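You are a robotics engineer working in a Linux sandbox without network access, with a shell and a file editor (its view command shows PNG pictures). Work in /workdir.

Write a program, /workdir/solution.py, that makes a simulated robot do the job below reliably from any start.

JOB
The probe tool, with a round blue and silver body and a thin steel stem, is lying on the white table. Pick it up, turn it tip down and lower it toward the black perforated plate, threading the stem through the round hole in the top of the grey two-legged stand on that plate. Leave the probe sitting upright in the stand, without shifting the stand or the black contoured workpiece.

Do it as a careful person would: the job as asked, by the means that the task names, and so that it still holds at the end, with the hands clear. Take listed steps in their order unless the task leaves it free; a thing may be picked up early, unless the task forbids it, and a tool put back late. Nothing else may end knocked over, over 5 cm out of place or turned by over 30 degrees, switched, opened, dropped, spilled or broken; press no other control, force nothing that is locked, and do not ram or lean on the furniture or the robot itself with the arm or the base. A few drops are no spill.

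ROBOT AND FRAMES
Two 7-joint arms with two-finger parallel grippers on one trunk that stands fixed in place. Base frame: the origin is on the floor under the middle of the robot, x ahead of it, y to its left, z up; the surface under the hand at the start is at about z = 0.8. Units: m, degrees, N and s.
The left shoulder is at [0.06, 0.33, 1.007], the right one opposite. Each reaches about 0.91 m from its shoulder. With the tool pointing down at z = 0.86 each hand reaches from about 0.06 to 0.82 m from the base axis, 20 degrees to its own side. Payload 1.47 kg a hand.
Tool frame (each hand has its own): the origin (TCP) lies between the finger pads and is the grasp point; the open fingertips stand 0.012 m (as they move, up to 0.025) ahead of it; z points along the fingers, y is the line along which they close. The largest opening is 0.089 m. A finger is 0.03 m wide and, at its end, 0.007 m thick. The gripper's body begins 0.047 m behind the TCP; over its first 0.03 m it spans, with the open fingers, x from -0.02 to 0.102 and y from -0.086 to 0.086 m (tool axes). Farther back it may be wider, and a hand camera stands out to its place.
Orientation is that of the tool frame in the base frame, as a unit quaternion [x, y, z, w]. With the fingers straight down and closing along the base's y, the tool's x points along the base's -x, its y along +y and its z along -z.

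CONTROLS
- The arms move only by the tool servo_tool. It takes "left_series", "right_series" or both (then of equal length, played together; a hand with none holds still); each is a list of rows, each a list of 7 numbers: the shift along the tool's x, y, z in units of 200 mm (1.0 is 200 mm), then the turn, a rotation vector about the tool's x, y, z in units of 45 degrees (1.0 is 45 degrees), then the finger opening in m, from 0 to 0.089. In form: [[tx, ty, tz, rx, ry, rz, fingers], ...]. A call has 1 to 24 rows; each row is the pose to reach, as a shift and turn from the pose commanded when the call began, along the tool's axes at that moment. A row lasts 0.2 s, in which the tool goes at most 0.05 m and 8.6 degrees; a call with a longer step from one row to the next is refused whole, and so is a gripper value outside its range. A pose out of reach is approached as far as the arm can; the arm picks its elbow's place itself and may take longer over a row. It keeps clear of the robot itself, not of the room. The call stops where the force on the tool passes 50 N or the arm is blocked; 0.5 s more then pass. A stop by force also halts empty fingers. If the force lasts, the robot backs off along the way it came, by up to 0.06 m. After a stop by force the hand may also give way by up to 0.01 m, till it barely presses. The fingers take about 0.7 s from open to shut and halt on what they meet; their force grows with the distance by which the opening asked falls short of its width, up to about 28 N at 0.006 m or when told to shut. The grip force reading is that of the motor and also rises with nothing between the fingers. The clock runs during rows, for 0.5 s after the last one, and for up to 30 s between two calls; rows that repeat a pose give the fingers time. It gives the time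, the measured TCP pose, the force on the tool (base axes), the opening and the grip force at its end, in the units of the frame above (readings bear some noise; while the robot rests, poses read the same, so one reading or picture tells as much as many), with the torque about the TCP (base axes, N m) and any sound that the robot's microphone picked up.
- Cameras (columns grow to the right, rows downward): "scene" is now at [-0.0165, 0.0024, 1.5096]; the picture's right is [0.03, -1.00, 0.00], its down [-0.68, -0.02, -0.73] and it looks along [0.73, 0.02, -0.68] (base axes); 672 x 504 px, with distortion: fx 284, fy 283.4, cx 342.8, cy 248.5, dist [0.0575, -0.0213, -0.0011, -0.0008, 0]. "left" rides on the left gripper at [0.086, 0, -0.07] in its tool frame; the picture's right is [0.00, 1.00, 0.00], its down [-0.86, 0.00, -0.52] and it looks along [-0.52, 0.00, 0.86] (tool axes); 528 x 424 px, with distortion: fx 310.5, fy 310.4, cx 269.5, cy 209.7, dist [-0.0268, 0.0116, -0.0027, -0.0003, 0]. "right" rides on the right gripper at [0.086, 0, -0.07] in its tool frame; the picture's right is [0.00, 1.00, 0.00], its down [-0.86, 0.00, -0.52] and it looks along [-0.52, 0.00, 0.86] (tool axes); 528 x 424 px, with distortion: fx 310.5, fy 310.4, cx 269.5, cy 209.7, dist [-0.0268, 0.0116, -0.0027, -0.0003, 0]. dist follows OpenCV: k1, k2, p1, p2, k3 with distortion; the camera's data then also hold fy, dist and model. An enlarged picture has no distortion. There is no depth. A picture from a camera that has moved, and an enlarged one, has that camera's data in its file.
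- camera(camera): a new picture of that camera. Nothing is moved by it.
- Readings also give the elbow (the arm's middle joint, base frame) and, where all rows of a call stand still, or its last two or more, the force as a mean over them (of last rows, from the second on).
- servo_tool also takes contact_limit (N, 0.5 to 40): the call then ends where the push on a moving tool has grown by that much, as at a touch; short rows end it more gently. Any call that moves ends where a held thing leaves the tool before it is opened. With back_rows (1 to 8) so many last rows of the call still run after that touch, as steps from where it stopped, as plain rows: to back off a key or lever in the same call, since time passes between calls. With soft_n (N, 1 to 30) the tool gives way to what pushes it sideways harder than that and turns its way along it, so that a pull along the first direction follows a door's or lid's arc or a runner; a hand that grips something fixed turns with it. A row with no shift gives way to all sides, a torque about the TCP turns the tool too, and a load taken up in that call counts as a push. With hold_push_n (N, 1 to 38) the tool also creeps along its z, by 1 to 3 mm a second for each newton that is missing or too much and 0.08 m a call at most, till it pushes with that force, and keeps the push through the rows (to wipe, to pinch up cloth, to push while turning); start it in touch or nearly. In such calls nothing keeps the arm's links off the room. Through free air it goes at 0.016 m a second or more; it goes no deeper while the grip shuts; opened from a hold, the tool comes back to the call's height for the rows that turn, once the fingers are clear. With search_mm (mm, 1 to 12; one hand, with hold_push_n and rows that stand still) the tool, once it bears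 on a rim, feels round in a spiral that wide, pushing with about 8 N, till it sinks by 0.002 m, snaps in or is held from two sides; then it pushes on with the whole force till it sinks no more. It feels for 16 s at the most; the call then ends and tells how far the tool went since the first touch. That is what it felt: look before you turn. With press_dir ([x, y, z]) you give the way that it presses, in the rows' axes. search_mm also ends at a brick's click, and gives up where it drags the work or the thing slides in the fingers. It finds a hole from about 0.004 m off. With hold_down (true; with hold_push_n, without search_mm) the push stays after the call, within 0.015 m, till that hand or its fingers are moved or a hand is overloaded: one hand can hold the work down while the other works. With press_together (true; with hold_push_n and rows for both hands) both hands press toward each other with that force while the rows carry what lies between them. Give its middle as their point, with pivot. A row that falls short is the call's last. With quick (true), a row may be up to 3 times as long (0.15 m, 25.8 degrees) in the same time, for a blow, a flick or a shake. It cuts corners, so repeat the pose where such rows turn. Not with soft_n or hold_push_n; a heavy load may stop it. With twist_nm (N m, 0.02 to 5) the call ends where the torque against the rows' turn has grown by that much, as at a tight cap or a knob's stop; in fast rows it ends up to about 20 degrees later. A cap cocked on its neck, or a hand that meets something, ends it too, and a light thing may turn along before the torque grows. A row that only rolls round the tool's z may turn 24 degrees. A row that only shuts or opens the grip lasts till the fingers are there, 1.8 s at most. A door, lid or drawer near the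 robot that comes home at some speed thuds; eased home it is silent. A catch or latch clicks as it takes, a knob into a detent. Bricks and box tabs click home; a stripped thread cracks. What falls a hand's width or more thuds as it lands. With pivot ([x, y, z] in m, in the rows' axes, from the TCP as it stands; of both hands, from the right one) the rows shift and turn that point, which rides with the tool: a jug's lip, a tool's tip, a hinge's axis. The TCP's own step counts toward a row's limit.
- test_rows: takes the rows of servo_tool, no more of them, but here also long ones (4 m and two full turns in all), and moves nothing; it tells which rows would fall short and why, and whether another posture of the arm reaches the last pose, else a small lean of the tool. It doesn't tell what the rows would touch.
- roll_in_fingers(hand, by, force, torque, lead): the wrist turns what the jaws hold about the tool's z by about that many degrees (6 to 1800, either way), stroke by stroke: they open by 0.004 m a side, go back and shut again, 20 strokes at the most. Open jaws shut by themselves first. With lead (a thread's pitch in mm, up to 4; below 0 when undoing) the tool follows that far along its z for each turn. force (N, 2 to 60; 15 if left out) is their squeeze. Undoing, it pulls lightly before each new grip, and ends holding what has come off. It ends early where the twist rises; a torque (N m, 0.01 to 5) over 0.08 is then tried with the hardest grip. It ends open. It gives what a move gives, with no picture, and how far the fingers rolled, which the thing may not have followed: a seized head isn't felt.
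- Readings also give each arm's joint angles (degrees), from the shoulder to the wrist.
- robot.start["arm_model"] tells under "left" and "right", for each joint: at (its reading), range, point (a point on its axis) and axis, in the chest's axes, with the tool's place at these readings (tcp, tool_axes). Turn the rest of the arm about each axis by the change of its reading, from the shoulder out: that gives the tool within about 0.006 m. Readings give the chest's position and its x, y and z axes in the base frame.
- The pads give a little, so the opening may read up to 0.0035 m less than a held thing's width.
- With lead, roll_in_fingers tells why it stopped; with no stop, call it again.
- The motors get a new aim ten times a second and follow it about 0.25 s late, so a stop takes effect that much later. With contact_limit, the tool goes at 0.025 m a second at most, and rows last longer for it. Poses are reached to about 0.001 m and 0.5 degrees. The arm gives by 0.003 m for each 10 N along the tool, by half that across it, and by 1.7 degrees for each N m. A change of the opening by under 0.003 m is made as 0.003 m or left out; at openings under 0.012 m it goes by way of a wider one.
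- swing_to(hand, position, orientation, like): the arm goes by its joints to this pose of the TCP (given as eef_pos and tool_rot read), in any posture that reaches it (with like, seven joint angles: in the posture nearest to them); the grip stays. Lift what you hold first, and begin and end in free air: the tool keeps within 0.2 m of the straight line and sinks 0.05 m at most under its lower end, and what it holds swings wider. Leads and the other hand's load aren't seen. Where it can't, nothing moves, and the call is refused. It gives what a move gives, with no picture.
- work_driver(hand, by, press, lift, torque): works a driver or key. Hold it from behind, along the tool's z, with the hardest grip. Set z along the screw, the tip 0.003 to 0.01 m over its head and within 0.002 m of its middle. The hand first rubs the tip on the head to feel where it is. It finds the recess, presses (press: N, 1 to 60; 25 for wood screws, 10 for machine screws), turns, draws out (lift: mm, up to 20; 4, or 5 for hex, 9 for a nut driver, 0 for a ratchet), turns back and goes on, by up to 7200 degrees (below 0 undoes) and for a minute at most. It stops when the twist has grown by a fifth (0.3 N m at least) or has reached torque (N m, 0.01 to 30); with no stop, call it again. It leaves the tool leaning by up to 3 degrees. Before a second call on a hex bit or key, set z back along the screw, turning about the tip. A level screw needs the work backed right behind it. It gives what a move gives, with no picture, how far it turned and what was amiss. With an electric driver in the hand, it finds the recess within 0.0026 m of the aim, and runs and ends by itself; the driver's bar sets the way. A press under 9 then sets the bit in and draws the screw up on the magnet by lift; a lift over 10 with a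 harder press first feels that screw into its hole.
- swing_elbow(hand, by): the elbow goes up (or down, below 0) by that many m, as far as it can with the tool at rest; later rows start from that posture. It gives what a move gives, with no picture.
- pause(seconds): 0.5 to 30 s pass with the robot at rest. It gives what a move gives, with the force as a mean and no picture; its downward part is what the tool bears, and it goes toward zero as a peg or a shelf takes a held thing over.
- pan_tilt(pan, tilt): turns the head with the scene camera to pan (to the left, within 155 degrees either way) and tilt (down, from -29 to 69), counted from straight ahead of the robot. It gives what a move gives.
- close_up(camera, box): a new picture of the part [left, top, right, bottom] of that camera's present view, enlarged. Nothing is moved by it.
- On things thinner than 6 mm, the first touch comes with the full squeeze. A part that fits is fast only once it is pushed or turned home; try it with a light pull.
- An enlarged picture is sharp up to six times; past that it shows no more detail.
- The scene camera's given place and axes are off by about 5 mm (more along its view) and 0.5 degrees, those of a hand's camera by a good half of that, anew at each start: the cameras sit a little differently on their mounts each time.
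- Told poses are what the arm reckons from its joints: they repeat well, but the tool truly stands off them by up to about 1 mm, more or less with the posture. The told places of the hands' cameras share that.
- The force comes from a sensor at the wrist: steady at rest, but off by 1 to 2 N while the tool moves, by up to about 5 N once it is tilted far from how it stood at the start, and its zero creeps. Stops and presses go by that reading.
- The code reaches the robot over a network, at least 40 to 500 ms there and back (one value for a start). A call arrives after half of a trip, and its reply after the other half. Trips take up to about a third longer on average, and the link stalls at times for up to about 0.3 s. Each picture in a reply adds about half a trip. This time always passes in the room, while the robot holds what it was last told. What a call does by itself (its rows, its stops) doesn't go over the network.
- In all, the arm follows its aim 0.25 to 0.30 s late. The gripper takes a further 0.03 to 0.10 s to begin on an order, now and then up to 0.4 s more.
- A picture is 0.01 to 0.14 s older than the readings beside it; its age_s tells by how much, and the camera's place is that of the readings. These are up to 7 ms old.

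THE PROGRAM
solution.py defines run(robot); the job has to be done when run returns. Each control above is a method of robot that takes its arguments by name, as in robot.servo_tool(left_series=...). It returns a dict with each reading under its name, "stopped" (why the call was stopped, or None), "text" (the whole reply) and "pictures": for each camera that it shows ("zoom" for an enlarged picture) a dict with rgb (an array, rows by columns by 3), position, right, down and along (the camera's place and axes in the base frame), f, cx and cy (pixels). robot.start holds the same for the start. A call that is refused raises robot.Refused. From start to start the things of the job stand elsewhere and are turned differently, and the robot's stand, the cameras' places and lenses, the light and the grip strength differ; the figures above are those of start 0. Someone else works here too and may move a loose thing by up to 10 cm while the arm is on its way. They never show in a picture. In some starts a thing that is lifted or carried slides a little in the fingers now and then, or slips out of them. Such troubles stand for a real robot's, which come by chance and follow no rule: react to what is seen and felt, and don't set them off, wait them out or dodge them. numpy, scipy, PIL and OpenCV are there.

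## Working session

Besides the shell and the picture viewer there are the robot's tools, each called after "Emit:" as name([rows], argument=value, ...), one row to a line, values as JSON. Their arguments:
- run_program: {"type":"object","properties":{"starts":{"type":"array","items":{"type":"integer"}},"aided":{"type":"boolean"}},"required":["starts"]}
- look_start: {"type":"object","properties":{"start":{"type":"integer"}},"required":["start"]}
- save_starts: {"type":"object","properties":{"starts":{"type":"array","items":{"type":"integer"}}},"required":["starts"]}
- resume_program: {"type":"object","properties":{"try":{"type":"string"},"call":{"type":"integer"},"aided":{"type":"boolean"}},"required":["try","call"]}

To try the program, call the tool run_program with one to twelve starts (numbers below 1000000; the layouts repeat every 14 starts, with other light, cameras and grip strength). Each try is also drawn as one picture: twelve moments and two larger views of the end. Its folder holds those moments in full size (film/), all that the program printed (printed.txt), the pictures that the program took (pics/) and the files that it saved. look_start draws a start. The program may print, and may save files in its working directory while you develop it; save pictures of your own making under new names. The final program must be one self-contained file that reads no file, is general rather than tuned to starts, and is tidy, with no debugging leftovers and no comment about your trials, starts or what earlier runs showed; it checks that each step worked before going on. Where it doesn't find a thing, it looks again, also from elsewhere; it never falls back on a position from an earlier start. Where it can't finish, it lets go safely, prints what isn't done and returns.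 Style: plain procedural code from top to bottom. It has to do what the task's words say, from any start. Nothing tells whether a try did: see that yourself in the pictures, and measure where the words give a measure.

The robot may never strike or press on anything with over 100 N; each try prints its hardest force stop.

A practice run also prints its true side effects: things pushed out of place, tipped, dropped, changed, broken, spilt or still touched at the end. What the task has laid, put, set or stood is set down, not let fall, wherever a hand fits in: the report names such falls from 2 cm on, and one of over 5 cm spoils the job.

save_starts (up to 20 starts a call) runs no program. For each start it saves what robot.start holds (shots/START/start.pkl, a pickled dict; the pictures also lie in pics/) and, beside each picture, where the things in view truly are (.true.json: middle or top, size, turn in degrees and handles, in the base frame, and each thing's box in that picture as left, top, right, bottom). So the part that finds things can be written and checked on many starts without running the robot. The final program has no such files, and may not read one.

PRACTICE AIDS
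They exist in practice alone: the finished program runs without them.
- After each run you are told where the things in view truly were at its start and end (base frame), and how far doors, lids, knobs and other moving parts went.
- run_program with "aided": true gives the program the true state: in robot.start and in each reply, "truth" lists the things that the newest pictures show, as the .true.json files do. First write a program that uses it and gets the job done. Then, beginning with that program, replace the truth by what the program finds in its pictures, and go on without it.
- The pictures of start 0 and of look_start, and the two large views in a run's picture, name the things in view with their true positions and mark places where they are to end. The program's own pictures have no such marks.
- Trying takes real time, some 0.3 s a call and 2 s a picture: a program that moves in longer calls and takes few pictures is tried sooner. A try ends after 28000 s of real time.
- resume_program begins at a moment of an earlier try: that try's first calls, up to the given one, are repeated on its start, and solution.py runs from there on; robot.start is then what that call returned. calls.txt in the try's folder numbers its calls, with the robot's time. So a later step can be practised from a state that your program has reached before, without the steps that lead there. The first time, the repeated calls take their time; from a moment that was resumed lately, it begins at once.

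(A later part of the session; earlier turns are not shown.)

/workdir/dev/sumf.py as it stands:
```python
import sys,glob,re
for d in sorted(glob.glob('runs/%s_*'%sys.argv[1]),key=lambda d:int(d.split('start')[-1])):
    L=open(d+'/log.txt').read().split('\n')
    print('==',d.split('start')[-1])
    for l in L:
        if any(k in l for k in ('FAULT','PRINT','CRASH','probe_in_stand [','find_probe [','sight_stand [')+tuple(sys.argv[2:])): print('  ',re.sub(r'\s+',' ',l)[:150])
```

```bash
cd /workdir; cp dev/main.py solution.py; python3 dev/sumf.py 039 | grep -v "find_probe\|sight_stand\|was None"; md5sum solution.py; sed -n '/^def measure/,/^def attempt/p' solution.py
```

```text
== 1
    119.2 FAULT was ('bias', None, [0, 0.007])
    119.2 PRINT Trouble: the probe does not go down into the hole
    171.4 PRINT Trouble: the probe is not seen upright in the stand
    263.7 probe_in_stand [ 876. 146.1 1007.1] seen 0.79 ax [ 0.1 -0.1 100. ] rel [-1.4 0.4 26.3]
    263.7 PRINT Done: the probe sits upright in the stand.
== 2
    102.8 probe_in_stand [ 801.7 79.6 1007.7] seen 0.81 ax [ 0. -0. 100.] rel [ 0.3 0.8 25.4]
    102.8 PRINT Done: the probe sits upright in the stand.
== 4
    96.3 FAULT ('stop', 'touch')
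    96.3 PRINT Trouble: injected
    109.0 probe_in_stand [ 811.5 77.9 1006. ] seen 0.89 ax [ 0.2 0. 100. ] rel [ 1.7 0.5 25.9]
    109.0 PRINT Done: the probe sits upright in the stand.
== 9
    102.2 probe_in_stand [ 848.2 78.7 1005.2] seen 0.80 ax [ -0.1 0. 100. ] rel [-0.8 1. 26.1]
    102.2 PRINT Done: the probe sits upright in the stand.
== 13
    59.4 FAULT was ('blind', None)
    59.4 PRINT Trouble: injected blindness
    73.3 probe_in_stand [ 900.6 91.1 1007.8] seen 0.86 ax [ 0.1 -0. 100. ] rel [-0.1 0.9 26.5]
    73.3 PRINT Done: the probe sits upright in the stand.
== 26
    52.5 FAULT ('slide', 'entered', [0, 0, 0.017])
    87.5 probe_in_stand [ 909.6 77.8 1009.5] seen 0.81 ax [ 0. -0.3 100. ] rel [-0.4 0.2 26.6]
    87.5 PRINT Done: the probe sits upright in the stand.
== 40
    59.0 FAULT ('stop', 5)
    59.0 PRINT Trouble: injected
    95.8 PRINT Trouble: the probe is not seen upright in the stand
    195.6 probe_in_stand [ 905.5 77.6 1007.1] seen 0.79 ax [ 0. -0.1 100. ] rel [-0.8 0.9 26.4]
    195.6 PRINT Done: the probe sits upright in the stand.
== 288
    64.9 FAULT was ('blind', None)
    64.9 PRINT Trouble: injected blindness
    80.7 probe_in_stand [ 881.9 134.6 1009.5] seen 0.86 ax [ 0.1 0. 100. ] rel [ 0.4 0.4 26.4]
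    80.7 PRINT Done: the probe sits upright in the stand.
aebbb15a5318b02f9eb7d332d9e5705c  solution.py
def measure(robot, holder, stand):
    """Finds stand and held probe in the same pictures, so that the cameras' own errors cancel out."""
    hand = tool(holder)
    expected = probe_at(hand["p"] + hand["R"] @ held["p"], hand["R"] @ frame(held["axis"], -BASE[2]),
                        [0.02, 0.003, 0.02, 0.002, 0.2, 1e-4])
    ends = [expected["p"] + 0.03 * UP, expected["p"] - TIP * expected["R"][:, 2], stand["p"] - 0.08 * UP]
    for _ in range(3):
        found = stand_near(look_again(robot, OTHER[holder], stand, ends), stand, [hand, expected])
        pair = found and stand_and_probe(found, hand, expected)
        if pair:
            stand, probe = pair
            held.update(p=(probe["p"] - hand["p"]) @ hand["R"], axis=probe["R"][:, 2] @ hand["R"])
            return stand, probe
    raise Trouble("the stand and the held probe do not both show clearly")


def bring_over(robot, holder, stand):
    """Brings the tip over the hole, with a stop short of the stand to see how the probe is held."""
    carry(robot, holder, stand, ABOVE, back=0.11)
    stand, _ = measure(robot, holder, stand)
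    carry(robot, holder, stand, ABOVE, back=0.08)
    carry(robot, holder, stand, ABOVE, stride=0.005, contact_limit=4)
    return stand


def centre(robot, holder, stand, nudge=(0.0, 0.0, 0.0)):
    """Looks, and sets the probe in line with the hole, plus nudge; gives the stand and the probe's height over it."""
    stand, probe = measure(robot, holder, stand)
    held["p"] = held["p"] - nudge @ tool(holder)["R"]
    height = np.linalg.norm(probe["p"] - stand["p"])
    carry(robot, holder, stand, height, stride=0.003)
    return stand, height


def lower(robot, holder, stand, heights, stride, limit):
    """Goes down to one height after another; tells whether a touch of limit (N) ended that early."""
    free = force(holder)
    for height in heights:
        stopped = glide(robot, holder, *carry_pose(holder, stand, height), SHUT, stride, contact_limit=limit)
        if not holding(holder):
            raise Trouble("the probe is not in the fingers")
        if stopped or force(holder)[2] > free[2] + 4:
            return True
    return False


def thread(robot, holder, stand):
    """Passes the stem through the hole. After a touch it aims anew, since the probe may have slid."""
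    for _ in range(5):
        stand, height = centre(robot, holder, stand)
        if not lower(robot, holder, stand, [min(height, ENTERED), THREADED], 0.005, 4):
            held["threaded"] = True
            return stand
        back_off(robot, holder, 0.008)
    raise Trouble("the stem does not go through the hole")


def is_seated(stand, probe):
    way = probe["p"] - stand["p"]
    return way[2] < SEATED + 0.005 and np.linalg.norm(way[:2]) < 0.006 and angle_between(probe["R"][:, 2], UP) < 4


def seat(robot, holder, stand):
    """Lowers the threaded probe until its body rests on the stand.

    The collar's screws lie along the fingers and barely pass the hole. After a touch the aim gives way to a sideways
    push, or else tries a little along that line. The probe is lifted only just off the rim, since a screw that has
    passed would catch the stand from below.
    """
    free, nudge = force(holder), np.zeros(3)
    for next_try in (0.0, -0.001, 0.001, -0.0005, 0.0005, 0.0):
        stand, height = centre(robot, holder, stand, nudge)
        lower(robot, holder, stand, np.arange(height - 0.006, SEATED - 0.009, -0.006), 0.0016, 5)
        stand, probe = measure(robot, holder, stand)
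        if is_seated(stand, probe):
            return stand
        push = force(holder) - free
        if np.linalg.norm(push[:2]) > 2:
            nudge = nudge + 0.001 * unit(push * [1, 1, 0])
        else:
            nudge = next_try * reach_direction(holder, stand)
        if push[2] > 1.2:
            back_off(robot, holder, 0.003)
    raise Trouble("the probe does not go down into the hole")


def let_go(robot):
    """Opens the fingers and draws them straight back."""
    hand = held["hand"]
    at = tool(hand)
    glide(robot, hand, at["p"], at["R"], OPEN)
    if latest[hand + "_gripper_width"] < OPEN - 0.004:
        latest.update(robot.pause(seconds=1.0))
    held.clear()
    glide(robot, hand, at["p"] - 0.14 * at["R"][:, 2] + 0.01 * UP, at["R"], OPEN, stride=0.02)


def set_down(robot, holder):
    """Lowers the probe, if it is still held, until something bears it."""
    if holding(holder):
        at = tool(holder)
        glide(robot, holder, np.append(at["p"][:2], TABLE + 0.015), at["R"], SHUT, stride=0.003, contact_limit=6)


def sinks_home(robot, holder):
    """Lowers the threaded probe by feel alone; tells whether it went as deep as its seat."""
    set_down(robot, holder)
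    at, stand = tool(holder), held["trail"][-1][0]
    return (at["p"] + at["R"] @ held["p"] - stand["p"])[2] < SEATED + 0.005


def put_back(robot, holder):
    """Takes the probe back along the way it came, and holds it level just over where it lay."""
    if held["threaded"]:
        back_off(robot, holder, 0.003)
        back_off(robot, holder, 0.045, contact_limit=4)
    for stand, height, back in held["trail"][::-1]:
        p, R = carry_pose(holder, stand, max(height, ENTERED) + 0.01, back)
        go(robot, holder, p, R, SHUT, stride=0.005, contact_limit=6)
    p, axis = held["bed"]
    R = frame(axis, -UP) @ frame(held["axis"], BASE[2]).T
    for height in (0.2, 0.04):
        go(robot, holder, p + height * UP - R @ held["p"], R, SHUT)


def recover(robot, trouble):
    """Tells the trouble and frees the hand, after lowering the probe into its seat or back onto the table."""
    print(f"Trouble: {trouble}")
    if not held:
        return
    holder = held["hand"]
    if holding(holder) and not (held["threaded"] and sinks_home(robot, holder)):
        try:
            put_back(robot, holder)
        except (Trouble, robot.Refused) as hindrance:
            print(f"Cannot lay the probe back: {hindrance}")
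        set_down(robot, holder)
    let_go(robot)


def check_result(robot, watcher, stand):
    """Makes sure that the probe, with the hand gone, sits upright in the stand."""
    for _ in range(2):
        pics = look_again(robot, watcher, stand, [stand["p"] + 0.1 * UP, stand["p"] + LEG_END * UP])
        probe = probe_in_stand(pics, stand)
        if probe and is_seated(stand, probe):
            return
    raise Trouble("the probe is not seen upright in the stand")


def attempt(robot, angle):
```

Emit:
run_program(starts=[300,301,302,303,304,305,306,307,308,309,310,311])

```text
start 300: the program ran to its end; ended at 98 s after 57 calls; force stops 0; side effects: none; picture: runs/040_start300/film.png
truly, at the start (base frame, m): probe tool middle [0.391, -0.05, 0.832], turned -90.0 degrees; probe stand middle [0.908, 0.09, 0.898], turned -151.0 degrees; black contour workpiece middle [0.87, 0.27, 0.836], turned -89.0 degrees
truly, at the end (base frame, m): probe tool middle [0.906, 0.089, 0.931], turned -118.0 degrees; probe stand middle [0.908, 0.09, 0.898], turned -151.0 degrees; black contour workpiece middle [0.87, 0.27, 0.836], turned -89.0 degrees
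truly, parts that move: probe power button slides from 0 (shut) to 2 (open) mm: -0 at the start, -0 to -0 on the way, -0 at the end; probe roller turns from 0 (shut) to 360 (open) degrees: -0 at the start, -0.1 to -0 on the way, -0.1 at the end
Done: the probe sits upright in the stand.

start 301: the program ran to its end; ended at 91 s after 58 calls; force stops 0; side effects: none; picture: runs/040_start301/film.png
truly, at the start (base frame, m): probe tool middle [0.391, -0.05, 0.832], turned -90.0 degrees; probe stand middle [0.892, 0.083, 0.898], turned -62.0 degrees; black contour workpiece middle [0.87, 0.27, 0.836], turned -89.0 degrees; probe power button middle [0.466, -0.05, 0.865], slid to -0.0 (shut 0.0, open 0.002); probe roller middle [0.305, -0.05, 0.832], turned to -0.0 degrees (shut 0.0, open 360.0)
truly, at the end (base frame, m): probe tool middle [0.891, 0.083, 0.931], turned -118.0 degrees; probe stand middle [0.892, 0.083, 0.898], turned -62.0 degrees; black contour workpiece middle [0.87, 0.27, 0.836], turned -89.0 degrees
truly, parts that move: probe power button slides from 0 (shut) to 2 (open) mm: -0 at the start, -0 to -0 on the way, -0 at the end; probe roller turns from 0 (shut) to 360 (open) degrees: -0 at the start, -0.8 to -0 on the way, -0.8 at the end
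Done: the probe sits upright in the stand.

start 302: the program ran to its end; ended at 95 s after 58 calls; force stops 0; side effects: none; picture: runs/040_start302/film.png
truly, at the start (base frame, m): probe tool middle [0.392, 0.0, 0.832], turned -90.0 degrees; probe stand middle [0.883, 0.134, 0.898], turned 28.0 degrees; black contour workpiece middle [0.87, 0.32, 0.836], turned -89.0 degrees; probe power button middle [0.466, 0.0, 0.865], slid to -0.0 (shut 0.0, open 0.002); probe roller middle [0.305, 0.0, 0.832], turned to -0.0 degrees (shut 0.0, open 360.0)
truly, at the end (base frame, m): probe tool middle [0.882, 0.134, 0.931], turned -116.0 degrees; probe stand middle [0.883, 0.134, 0.898], turned 28.0 degrees; black contour workpiece middle [0.87, 0.32, 0.836], turned -89.0 degrees
truly, parts that move: probe power button slides from 0 (shut) to 2 (open) mm: -0 at the start, -0 to -0 on the way, -0 at the end; probe roller turns from 0 (shut) to 360 (open) degrees: -0 at the start, -0.5 to -0 on the way, -0.5 at the end
Done: the probe sits upright in the stand.

start 303: the program ran to its end; ended at 92 s after 58 calls; force stops 0; side effects: none; picture: runs/040_start303/film.png
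truly, at the start (base frame, m): probe tool middle [0.391, -0.05, 0.832], turned -90.0 degrees; probe stand middle [0.846, 0.074, 0.898], turned 158.0 degrees; black contour workpiece middle [0.87, 0.27, 0.836], turned -89.0 degrees; probe power button middle [0.466, -0.05, 0.865], slid to -0.0 (shut 0.0, open 0.002); probe roller middle [0.305, -0.05, 0.832], turned to -0.0 degrees (shut 0.0, open 360.0)
truly, at the end (base frame, m): probe tool middle [0.846, 0.074, 0.931], turned -120.0 degrees; probe stand middle [0.846, 0.074, 0.898], turned 158.0 degrees; black contour workpiece middle [0.87, 0.27, 0.836], turned -89.0 degrees
truly, parts that move: probe power button slides from 0 (shut) to 2 (open) mm: -0 at the start, -0 to -0 on the way, -0 at the end; probe roller turns from 0 (shut) to 360 (open) degrees: -0 at the start, -0.2 to -0 on the way, -0.2 at the end
Done: the probe sits upright in the stand.

start 304: the program ran to its end; ended at 100 s after 58 calls; force stops 0; side effects: none; picture: runs/040_start304/film.png
truly, at the start (base frame, m): probe tool middle [0.391, -0.05, 0.832], turned -90.0 degrees; probe stand middle [0.882, 0.09, 0.898], turned -42.0 degrees; black contour workpiece middle [0.87, 0.27, 0.836], turned -89.0 degrees; probe power button middle [0.466, -0.05, 0.865], slid to -0.0 (shut 0.0, open 0.002); probe roller middle [0.305, -0.05, 0.832], turned to -0.0 degrees (shut 0.0, open 360.0)
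truly, at the end (base frame, m): probe tool middle [0.881, 0.09, 0.931], turned -118.0 degrees; probe stand middle [0.882, 0.09, 0.898], turned -42.0 degrees; black contour workpiece middle [0.87, 0.27, 0.836], turned -89.0 degrees
truly, parts that move: probe power button slides from 0 (shut) to 2 (open) mm: -0 at the start, -0 to -0 on the way, -0 at the end; probe roller turns from 0 (shut) to 360 (open) degrees: -0 at the start, -0.2 to -0 on the way, -0.2 at the end
Done: the probe sits upright in the stand.

start 305: the program ran to its end; ended at 97 s after 58 calls; force stops 0; side effects: none; picture: runs/040_start305/film.png
truly, at the start (base frame, m): probe tool middle [0.392, 0.0, 0.832], turned -90.0 degrees; probe stand middle [0.816, 0.138, 0.898], turned -134.0 degrees; black contour workpiece middle [0.87, 0.32, 0.836], turned -89.0 degrees; probe power button middle [0.466, 0.0, 0.865], slid to -0.0 (shut 0.0, open 0.002)
truly, at the end (base frame, m): probe tool middle [0.815, 0.138, 0.931], turned -116.0 degrees; probe stand middle [0.816, 0.138, 0.898], turned -134.0 degrees; black contour workpiece middle [0.87, 0.32, 0.836], turned -89.0 degrees
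truly, parts that move: probe power button slides from 0 (shut) to 2 (open) mm: -0 at the start, -0 to -0 on the way, -0 at the end; probe roller turns from 0 (shut) to 360 (open) degrees: -0 at the start, -0.3 to -0 on the way, -0.3 at the end
Done: the probe sits upright in the stand.

start 306: the program ran to its end; ended at 98 s after 59 calls; force stops 0; side effects: none; picture: runs/040_start306/film.png
truly, at the start (base frame, m): probe tool middle [0.391, -0.05, 0.832], turned -90.0 degrees; probe stand middle [0.912, 0.083, 0.898], turned -174.0 degrees; black contour workpiece middle [0.87, 0.27, 0.836], turned -89.0 degrees; probe power button middle [0.466, -0.05, 0.865], slid to -0.0 (shut 0.0, open 0.002); probe roller middle [0.305, -0.05, 0.832], turned to -0.0 degrees (shut 0.0, open 360.0)
truly, at the end (base frame, m): probe tool middle [0.912, 0.083, 0.931], turned -118.0 degrees; probe stand middle [0.912, 0.083, 0.898], turned -174.0 degrees; black contour workpiece middle [0.87, 0.27, 0.836], turned -89.0 degrees
truly, parts that move: probe power button slides from 0 (shut) to 2 (open) mm: -0 at the start, -0 to -0 on the way, -0 at the end; probe roller turns from 0 (shut) to 360 (open) degrees: -0 at the start, -0 to 0.2 on the way, 0.2 at the end
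Done: the probe sits upright in the stand.

start 307: the program ran to its end; ended at 94 s after 58 calls; force stops 0; side effects: none; picture: runs/040_start307/film.png
truly, at the start (base frame, m): probe tool middle [0.392, -0.05, 0.832], turned -90.0 degrees; probe stand middle [0.904, 0.091, 0.898], turned -167.0 degrees; black contour workpiece middle [0.87, 0.27, 0.836], turned -89.0 degrees; probe power button middle [0.466, -0.05, 0.865], slid to -0.0 (shut 0.0, open 0.002); probe roller middle [0.305, -0.05, 0.832], turned to -0.0 degrees (shut 0.0, open 360.0)
truly, at the end (base frame, m): probe tool middle [0.903, 0.091, 0.931], turned -118.0 degrees; probe stand middle [0.904, 0.091, 0.898], turned -167.0 degrees; black contour workpiece middle [0.87, 0.27, 0.836], turned -89.0 degrees
truly, parts that move: probe power button slides from 0 (shut) to 2 (open) mm: -0 at the start, -0 to -0 on the way, -0 at the end; probe roller turns from 0 (shut) to 360 (open) degrees: -0 at the start, -0 to 0.3 on the way, 0.3 at the end
Done: the probe sits upright in the stand.

start 308: the program ran to its end; ended at 100 s after 58 calls; force stops 0; side effects: none; picture: runs/040_start308/film.png
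truly, at the start (base frame, m): probe tool middle [0.391, -0.1, 0.832], turned -90.0 degrees; probe stand middle [0.813, 0.042, 0.898], turned -148.0 degrees; black contour workpiece middle [0.87, 0.22, 0.836], turned -89.0 degrees; probe power button middle [0.466, -0.1, 0.865], slid to -0.0 (shut 0.0, open 0.002); probe roller middle [0.305, -0.1, 0.832], turned to -0.0 degrees (shut 0.0, open 360.0)
truly, at the end (base frame, m): probe tool middle [0.812, 0.042, 0.931], turned -123.0 degrees; probe stand middle [0.813, 0.042, 0.898], turned -148.0 degrees; black contour workpiece middle [0.87, 0.22, 0.836], turned -89.0 degrees
truly, parts that move: probe power button slides from 0 (shut) to 2 (open) mm: -0 at the start, -0 to -0 on the way, -0 at the end; probe roller turns from 0 (shut) to 360 (open) degrees: -0 at the start, -0 to 0.2 on the way, -0 at the end
Done: the probe sits upright in the stand.

start 309: the program ran to its end; ended at 107 s after 58 calls; force stops 0; side effects: none; picture: runs/040_start309/film.png
truly, at the start (base frame, m): probe tool middle [0.392, 0.0, 0.832], turned -90.0 degrees; probe stand middle [0.878, 0.148, 0.898], turned 24.0 degrees; black contour workpiece middle [0.87, 0.32, 0.836], turned -89.0 degrees
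truly, at the end (base frame, m): probe tool middle [0.878, 0.148, 0.931], turned -115.0 degrees; probe stand middle [0.878, 0.148, 0.898], turned 24.0 degrees; black contour workpiece middle [0.87, 0.32, 0.836], turned -89.0 degrees
truly, parts that move: probe power button slides from 0 (shut) to 2 (open) mm: -0 at the start, -0 to -0 on the way, -0 at the end; probe roller turns from 0 (shut) to 360 (open) degrees: -0 at the start, -0.1 to -0 on the way, -0.1 at the end
Done: the probe sits upright in the stand.

start 310: the program ran to its end; ended at 112 s after 58 calls; force stops 0; side effects: none; picture: runs/040_start310/film.png
truly, at the start (base frame, m): probe tool middle [0.391, -0.05, 0.832], turned -90.0 degrees; probe stand middle [0.804, 0.081, 0.898], turned 36.0 degrees; black contour workpiece middle [0.87, 0.27, 0.836], turned -89.0 degrees; probe power button middle [0.466, -0.05, 0.865], slid to -0.0 (shut 0.0, open 0.002); probe roller middle [0.305, -0.05, 0.832], turned to -0.0 degrees (shut 0.0, open 360.0)
truly, at the end (base frame, m): probe tool middle [0.803, 0.081, 0.931], turned -121.0 degrees; probe stand middle [0.804, 0.081, 0.898], turned 36.0 degrees; black contour workpiece middle [0.87, 0.27, 0.836], turned -89.0 degrees
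truly, parts that move: probe power button slides from 0 (shut) to 2 (open) mm: -0 at the start, -0 to -0 on the way, -0 at the end; probe roller turns from 0 (shut) to 360 (open) degrees: -0 at the start, -0.2 to -0 on the way, -0.2 at the end
Done: the probe sits upright in the stand.

start 311: the program ran to its end; ended at 90 s after 58 calls; force stops 0; side effects: none; picture: runs/040_start311/film.png
truly, at the start (base frame, m): probe tool middle [0.391, -0.05, 0.832], turned -90.0 degrees; probe stand middle [0.852, 0.086, 0.898], turned 78.0 degrees; black contour workpiece middle [0.87, 0.27, 0.836], turned -89.0 degrees
truly, at the end (base frame, m): probe tool middle [0.852, 0.087, 0.931], turned -119.0 degrees; probe stand middle [0.852, 0.086, 0.898], turned 78.0 degrees; black contour workpiece middle [0.87, 0.27, 0.836], turned -89.0 degrees
truly, parts that move: probe power button slides from 0 (shut) to 2 (open) mm: -0 at the start, -0 to -0 on the way, -0 at the end; probe roller turns from 0 (shut) to 360 (open) degrees: -0 at the start, -0.1 to -0 on the way, -0 at the end
Done: the probe sits upright in the stand.
```

```bash
cd /workdir; for d in runs/040_*; do echo -n "${d##*_}: "; tr '\n' '|' < $d/printed.txt; echo; done
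```

```text
start300: Done: the probe sits upright in the stand.|
start301: Done: the probe sits upright in the stand.|
start302: Done: the probe sits upright in the stand.|
start303: Done: the probe sits upright in the stand.|
start304: Done: the probe sits upright in the stand.|
start305: Done: the probe sits upright in the stand.|
start306: Done: the probe sits upright in the stand.|
start307: Done: the probe sits upright in the stand.|
start308: Done: the probe sits upright in the stand.|
start309: Done: the probe sits upright in the stand.|
start310: Done: the probe sits upright in the stand.|
start311: Done: the probe sits upright in the stand.|
```

Emit:
run_program(starts=[312,313,5309,17003,48611,92821,137438,262147,386093,524287,746497,999983])

```text
start 312: the program ran to its end; ended at 99 s after 58 calls; force stops 0; side effects: none; picture: runs/041_start312/film.png
truly, at the start (base frame, m): probe tool middle [0.391, -0.05, 0.832], turned -90.0 degrees; probe stand middle [0.805, 0.072, 0.898], turned -108.0 degrees; black contour workpiece middle [0.87, 0.27, 0.836], turned -89.0 degrees; probe power button middle [0.466, -0.05, 0.865], slid to -0.0 (shut 0.0, open 0.002); probe roller middle [0.305, -0.05, 0.832], turned to -0.0 degrees (shut 0.0, open 360.0)
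truly, at the end (base frame, m): probe tool middle [0.805, 0.072, 0.931], turned -122.0 degrees; probe stand middle [0.805, 0.072, 0.898], turned -108.0 degrees; black contour workpiece middle [0.87, 0.27, 0.836], turned -89.0 degrees
truly, parts that move: probe power button slides from 0 (shut) to 2 (open) mm: -0 at the start, -0 to -0 on the way, -0 at the end; probe roller turns from 0 (shut) to 360 (open) degrees: -0 at the start, -0.1 to -0 on the way, -0 at the end
Done: the probe sits upright in the stand.

start 313: the program ran to its end; ended at 103 s after 58 calls; force stops 0; side effects: none; picture: runs/041_start313/film.png
truly, at the start (base frame, m): probe tool middle [0.391, -0.05, 0.832], turned -90.0 degrees; probe stand middle [0.847, 0.084, 0.898], turned 12.0 degrees; black contour workpiece middle [0.87, 0.27, 0.836], turned -89.0 degrees; probe power button middle [0.466, -0.05, 0.865], slid to -0.0 (shut 0.0, open 0.002); probe roller middle [0.305, -0.05, 0.832], turned to -0.0 degrees (shut 0.0, open 360.0)
truly, at the end (base frame, m): probe tool middle [0.847, 0.085, 0.931], turned -120.0 degrees; probe stand middle [0.847, 0.084, 0.898], turned 12.0 degrees; black contour workpiece middle [0.87, 0.27, 0.836], turned -89.0 degrees
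truly, parts that move: probe power button slides from 0 (shut) to 2 (open) mm: -0 at the start, -0 to -0 on the way, -0 at the end; probe roller turns from 0 (shut) to 360 (open) degrees: -0 at the start, -0.2 to -0 on the way, 0 at the end
Done: the probe sits upright in the stand.

start 5309: the program ran to its end; ended at 103 s after 58 calls; force stops 0; side effects: none; picture: runs/041_start5309/film.png
truly, at the start (base frame, m): probe tool middle [0.391, -0.05, 0.832], turned -90.0 degrees; probe stand middle [0.852, 0.086, 0.898], turned 78.0 degrees; black contour workpiece middle [0.87, 0.27, 0.836], turned -89.0 degrees; probe power button middle [0.466, -0.05, 0.865], slid to -0.0 (shut 0.0, open 0.002); probe roller middle [0.305, -0.05, 0.832], turned to -0.0 degrees (shut 0.0, open 360.0)
truly, at the end (base frame, m): probe tool middle [0.852, 0.087, 0.931], turned -120.0 degrees; probe stand middle [0.852, 0.086, 0.898], turned 78.0 degrees; black contour workpiece middle [0.87, 0.27, 0.836], turned -89.0 degrees
truly, parts that move: probe power button slides from 0 (shut) to 2 (open) mm: -0 at the start, -0 to -0 on the way, -0 at the end; probe roller turns from 0 (shut) to 360 (open) degrees: -0 at the start, -0.4 to -0 on the way, -0.4 at the end
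Done: the probe sits upright in the stand.

start 17003: the program ran to its end; ended at 90 s after 58 calls; force stops 0; side effects: none; picture: runs/041_start17003/film.png
truly, at the start (base frame, m): probe tool middle [0.391, -0.05, 0.832], turned -90.0 degrees; probe stand middle [0.892, 0.083, 0.898], turned -62.0 degrees; black contour workpiece middle [0.87, 0.27, 0.836], turned -89.0 degrees; probe roller middle [0.305, -0.05, 0.832], turned to -0.0 degrees (shut 0.0, open 360.0); probe power button middle [0.466, -0.05, 0.865], slid to -0.0 (shut 0.0, open 0.002)
truly, at the end (base frame, m): probe tool middle [0.892, 0.083, 0.931], turned -118.0 degrees; probe stand middle [0.892, 0.083, 0.898], turned -62.0 degrees; black contour workpiece middle [0.87, 0.27, 0.836], turned -89.0 degrees
truly, parts that move: probe roller turns from 0 (shut) to 360 (open) degrees: -0 at the start, -0.2 to -0 on the way, -0.2 at the end; probe power button slides from 0 (shut) to 2 (open) mm: -0 at the start, -0 to -0 on the way, -0 at the end
Done: the probe sits upright in the stand.

start 48611: the program ran to its end; ended at 104 s after 58 calls; force stops 0; side effects: none; picture: runs/041_start48611/film.png
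truly, at the start (base frame, m): probe tool middle [0.391, -0.05, 0.832], turned -90.0 degrees; probe stand middle [0.852, 0.086, 0.898], turned 78.0 degrees; black contour workpiece middle [0.87, 0.27, 0.836], turned -89.0 degrees; probe power button middle [0.466, -0.05, 0.865], slid to -0.0 (shut 0.0, open 0.002); probe roller middle [0.305, -0.05, 0.832], turned to -0.0 degrees (shut 0.0, open 360.0)
truly, at the end (base frame, m): probe tool middle [0.852, 0.085, 0.931], turned -119.0 degrees; probe stand middle [0.852, 0.086, 0.898], turned 78.0 degrees; black contour workpiece middle [0.87, 0.27, 0.836], turned -89.0 degrees
truly, parts that move: probe power button slides from 0 (shut) to 2 (open) mm: -0 at the start, -0 to -0 on the way, -0 at the end; probe roller turns from 0 (shut) to 360 (open) degrees: -0 at the start, -0.1 to -0 on the way, 0 at the end
Done: the probe sits upright in the stand.

start 92821: the program ran to its end; ended at 108 s after 58 calls; force stops 0; side effects: none; picture: runs/041_start92821/film.png
truly, at the start (base frame, m): probe tool middle [0.392, 0.0, 0.832], turned -90.0 degrees; probe stand middle [0.878, 0.148, 0.898], turned 24.0 degrees; black contour workpiece middle [0.87, 0.32, 0.836], turned -89.0 degrees; probe power button middle [0.466, 0.0, 0.865], slid to -0.0 (shut 0.0, open 0.002); probe roller middle [0.305, 0.0, 0.832], turned to -0.0 degrees (shut 0.0, open 360.0)
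truly, at the end (base frame, m): probe tool middle [0.877, 0.148, 0.931], turned -115.0 degrees; probe stand middle [0.878, 0.148, 0.898], turned 24.0 degrees; black contour workpiece middle [0.87, 0.32, 0.836], turned -89.0 degrees
truly, parts that move: probe power button slides from 0 (shut) to 2 (open) mm: -0 at the start, -0 to -0 on the way, -0 at the end; probe roller turns from 0 (shut) to 360 (open) degrees: -0 at the start, -1.1 to -0 on the way, -1.1 at the end
Done: the probe sits upright in the stand.

start 137438: the program ran to its end; ended at 108 s after 65 calls; force stops 0; side effects: none; picture: runs/041_start137438/film.png
truly, at the start (base frame, m): probe tool middle [0.391, -0.1, 0.832], turned -90.0 degrees; probe stand middle [0.813, 0.042, 0.898], turned -148.0 degrees; black contour workpiece middle [0.87, 0.22, 0.836], turned -89.0 degrees; probe power button middle [0.466, -0.1, 0.865], slid to -0.0 (shut 0.0, open 0.002); probe roller middle [0.305, -0.1, 0.832], turned to -0.0 degrees (shut 0.0, open 360.0)
truly, at the end (base frame, m): probe tool middle [0.812, 0.042, 0.931], turned -124.0 degrees; probe stand middle [0.813, 0.042, 0.898], turned -148.0 degrees; black contour workpiece middle [0.87, 0.22, 0.836], turned -89.0 degrees
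truly, parts that move: probe power button slides from 0 (shut) to 2 (open) mm: -0 at the start, -0 to -0 on the way, -0 at the end; probe roller turns from 0 (shut) to 360 (open) degrees: -0 at the start, -0.5 to -0 on the way, -0.5 at the end
Done: the probe sits upright in the stand.

start 262147: the program ran to its end; ended at 97 s after 58 calls; force stops 0; side effects: none; picture: runs/041_start262147/film.png
truly, at the start (base frame, m): probe tool middle [0.392, 0.0, 0.832], turned -90.0 degrees; probe stand middle [0.816, 0.138, 0.898], turned -134.0 degrees; black contour workpiece middle [0.87, 0.32, 0.836], turned -89.0 degrees; probe power button middle [0.466, 0.0, 0.865], slid to -0.0 (shut 0.0, open 0.002); probe roller middle [0.305, 0.0, 0.832], turned to -0.0 degrees (shut 0.0, open 360.0)
truly, at the end (base frame, m): probe tool middle [0.815, 0.138, 0.931], turned -117.0 degrees; probe stand middle [0.816, 0.138, 0.898], turned -134.0 degrees; black contour workpiece middle [0.87, 0.32, 0.836], turned -89.0 degrees
truly, parts that move: probe power button slides from 0 (shut) to 2 (open) mm: -0 at the start, -0 to -0 on the way, -0 at the end; probe roller turns from 0 (shut) to 360 (open) degrees: -0 at the start, -0.2 to 0.2 on the way, 0.2 at the end
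Done: the probe sits upright in the stand.

start 386093: the program ran to its end; ended at 105 s after 58 calls; force stops 0; side effects: none; picture: runs/041_start386093/film.png
truly, at the start (base frame, m): probe tool middle [0.392, 0.0, 0.832], turned -90.0 degrees; probe stand middle [0.878, 0.148, 0.898], turned 24.0 degrees; black contour workpiece middle [0.87, 0.32, 0.836], turned -89.0 degrees
truly, at the end (base frame, m): probe tool middle [0.878, 0.148, 0.931], turned -115.0 degrees; probe stand middle [0.878, 0.148, 0.898], turned 24.0 degrees; black contour workpiece middle [0.87, 0.32, 0.836], turned -89.0 degrees
truly, parts that move: probe power button slides from 0 (shut) to 2 (open) mm: -0 at the start, -0 to -0 on the way, -0 at the end; probe roller turns from 0 (shut) to 360 (open) degrees: -0 at the start, -0.3 to -0 on the way, -0.3 at the end
Done: the probe sits upright in the stand.

start 524287: the program ran to its end; ended at 93 s after 58 calls; force stops 0; side effects: none; picture: runs/041_start524287/film.png
truly, at the start (base frame, m): probe tool middle [0.392, 0.0, 0.832], turned -90.0 degrees; probe stand middle [0.878, 0.148, 0.898], turned 24.0 degrees; black contour workpiece middle [0.87, 0.32, 0.836], turned -89.0 degrees; probe power button middle [0.466, 0.0, 0.865], slid to -0.0 (shut 0.0, open 0.002); probe roller middle [0.305, 0.0, 0.832], turned to -0.0 degrees (shut 0.0, open 360.0)
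truly, at the end (base frame, m): probe tool middle [0.878, 0.148, 0.931], turned -115.0 degrees; probe stand middle [0.878, 0.148, 0.898], turned 24.0 degrees; black contour workpiece middle [0.87, 0.32, 0.836], turned -89.0 degrees
truly, parts that move: probe power button slides from 0 (shut) to 2 (open) mm: -0 at the start, -0 to -0 on the way, -0 at the end; probe roller turns from 0 (shut) to 360 (open) degrees: -0 at the start, -0 to 0.5 on the way, 0.4 at the end
Done: the probe sits upright in the stand.

start 746497: the program ran to its end; ended at 97 s after 58 calls; force stops 0; side effects: none; picture: runs/041_start746497/film.png
truly, at the start (base frame, m): probe tool middle [0.392, -0.05, 0.832], turned -90.0 degrees; probe stand middle [0.852, 0.086, 0.898], turned 78.0 degrees; black contour workpiece middle [0.87, 0.27, 0.836], turned -89.0 degrees; probe power button middle [0.466, -0.05, 0.865], slid to -0.0 (shut 0.0, open 0.002); probe roller middle [0.305, -0.05, 0.832], turned to -0.0 degrees (shut 0.0, open 360.0)
truly, at the end (base frame, m): probe tool middle [0.851, 0.086, 0.931], turned -119.0 degrees; probe stand middle [0.852, 0.086, 0.898], turned 78.0 degrees; black contour workpiece middle [0.87, 0.27, 0.836], turned -89.0 degrees
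truly, parts that move: probe power button slides from 0 (shut) to 2 (open) mm: -0 at the start, -0 to -0 on the way, -0 at the end; probe roller turns from 0 (shut) to 360 (open) degrees: -0 at the start, -0.2 to 0.3 on the way, -0.2 at the end
Done: the probe sits upright in the stand.

start 999983: the program ran to its end; ended at 111 s after 59 calls; force stops 0; side effects: none; picture: runs/041_start999983/film.png
truly, at the start (base frame, m): probe tool middle [0.391, -0.05, 0.832], turned -90.0 degrees; probe stand middle [0.847, 0.084, 0.898], turned 12.0 degrees; black contour workpiece middle [0.87, 0.27, 0.836], turned -89.0 degrees; probe power button middle [0.466, -0.05, 0.865], slid to -0.0 (shut 0.0, open 0.002); probe roller middle [0.305, -0.05, 0.832], turned to -0.0 degrees (shut 0.0, open 360.0)
truly, at the end (base frame, m): probe tool middle [0.847, 0.083, 0.931], turned -119.0 degrees; probe stand middle [0.847, 0.084, 0.898], turned 12.0 degrees; black contour workpiece middle [0.87, 0.27, 0.836], turned -89.0 degrees
truly, parts that move: probe power button slides from 0 (shut) to 2 (open) mm: -0 at the start, -0 to -0 on the way, -0 at the end; probe roller turns from 0 (shut) to 360 (open) degrees: -0 at the start, -0.1 to -0 on the way, -0.1 at the end
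Done: the probe sits upright in the stand.
```

```bash
cd /workdir; python3 - <<'E'
import glob,cv2,numpy as np
ims=[]
for d in sorted(glob.glob('runs/04[01]_*')):
    f=sorted(glob.glob(d+'/pics/*_zoom.png'))[-2]
    i=cv2.resize(cv2.imread(f),(200,160),interpolation=cv2.INTER_AREA); cv2.putText(i,d.split('start')[-1],(3,14),0,0.45,(0,255,255),1); ims.append(i)
cv2.imwrite('/tmp/m.png',np.vstack([np.hstack(ims[k:k+6]) for k in range(0,24,6)]))
E
```

```text
(no output)
```

View /tmp/m.png

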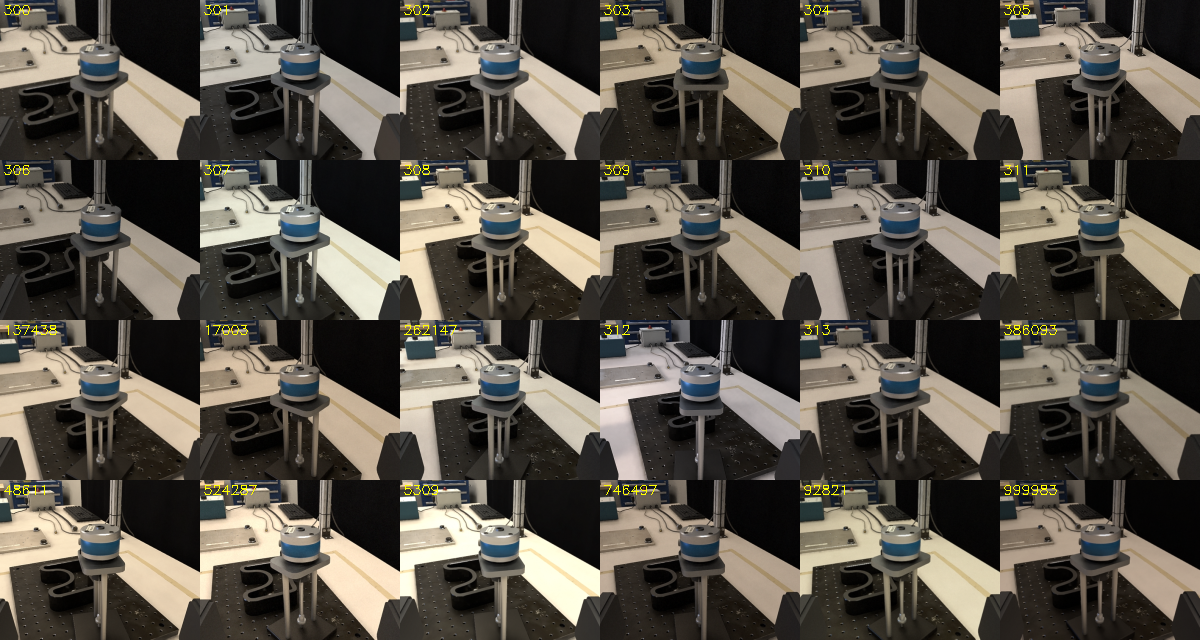

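```bash
cd /workdir && md5sum solution.py dev/main.py && wc -l solution.py && ls runs | tail -30 && echo ---- && cat runs/041_start137438/calls.txt | cut -c1-200 && echo ---- && cat runs/041_start137438/printed.txt
```

```text
aebbb15a5318b02f9eb7d332d9e5705c  solution.py
aebbb15a5318b02f9eb7d332d9e5705c  dev/main.py
809 solution.py
039_start2
039_start26
039_start288
039_start4
039_start40
039_start9
040_start300
040_start301
040_start302
040_start303
040_start304
040_start305
040_start306
040_start307
040_start308
040_start309
040_start310
040_start311
041_start137438
041_start17003
041_start262147
041_start312
041_start313
041_start386093
041_start48611
041_start524287
041_start5309
041_start746497
041_start92821
041_start999983
----
1 3.6 s swing_to
2 7.3 s swing_to
3 8.6 s pan_tilt
4 8.8 s camera
5 9.1 s close_up
6 11.9 s pan_tilt
7 12.1 s camera
8 12.4 s close_up
9 12.7 s close_up
10 18.1 s servo_tool
11 18.3 s close_up
12 20.3 s servo_tool
13 20.5 s close_up
14 22.8 s servo_tool
15 25.5 s servo_tool
16 26.9 s servo_tool
17 28.4 s servo_tool
18 32.6 s servo_tool
19 33.9 s pan_tilt
20 34.1 s camera
21 34.4 s close_up
22 39.4 s swing_to
23 39.6 s close_up
24 39.9 s close_up
25 42.1 s servo_tool
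26 42.3 s close_up
27 42.6 s close_up
28 45.5 s servo_tool
29 49.7 s servo_tool
30 49.9 s close_up
31 50.2 s close_up
32 53.3 s servo_tool
33 56.2 s servo_tool
34 59.5 s servo_tool
35 59.7 s close_up
36 60.0 s close_up
37 63.0 s servo_tool
38 64.5 s servo_tool
39 66.2 s servo_tool
40 67.8 s servo_tool
41 69.5 s servo_tool
42 71.1 s servo_tool
43 71.3 s close_up
44 71.6 s close_up
45 74.6 s servo_tool
46 74.8 s close_up
47 75.1 s close_up
48 78.4 s servo_tool
49 79.9 s servo_tool
50 81.7 s servo_tool
51 83.2 s servo_tool
52 84.7 s servo_tool
53 86.4 s servo_tool
54 87.9 s servo_tool
55 88.1 s close_up
56 88.4 s close_up
57 92.8 s servo_tool
58 95.1 s servo_tool
59 97.0 s servo_tool
60 101.1 s swing_to
61 101.3 s close_up
62 101.6 s close_up
63 102.8 s swing_to
64 104.7 s servo_tool
65 107.9 s swing_to
----
Done: the probe sits upright in the stand.
```

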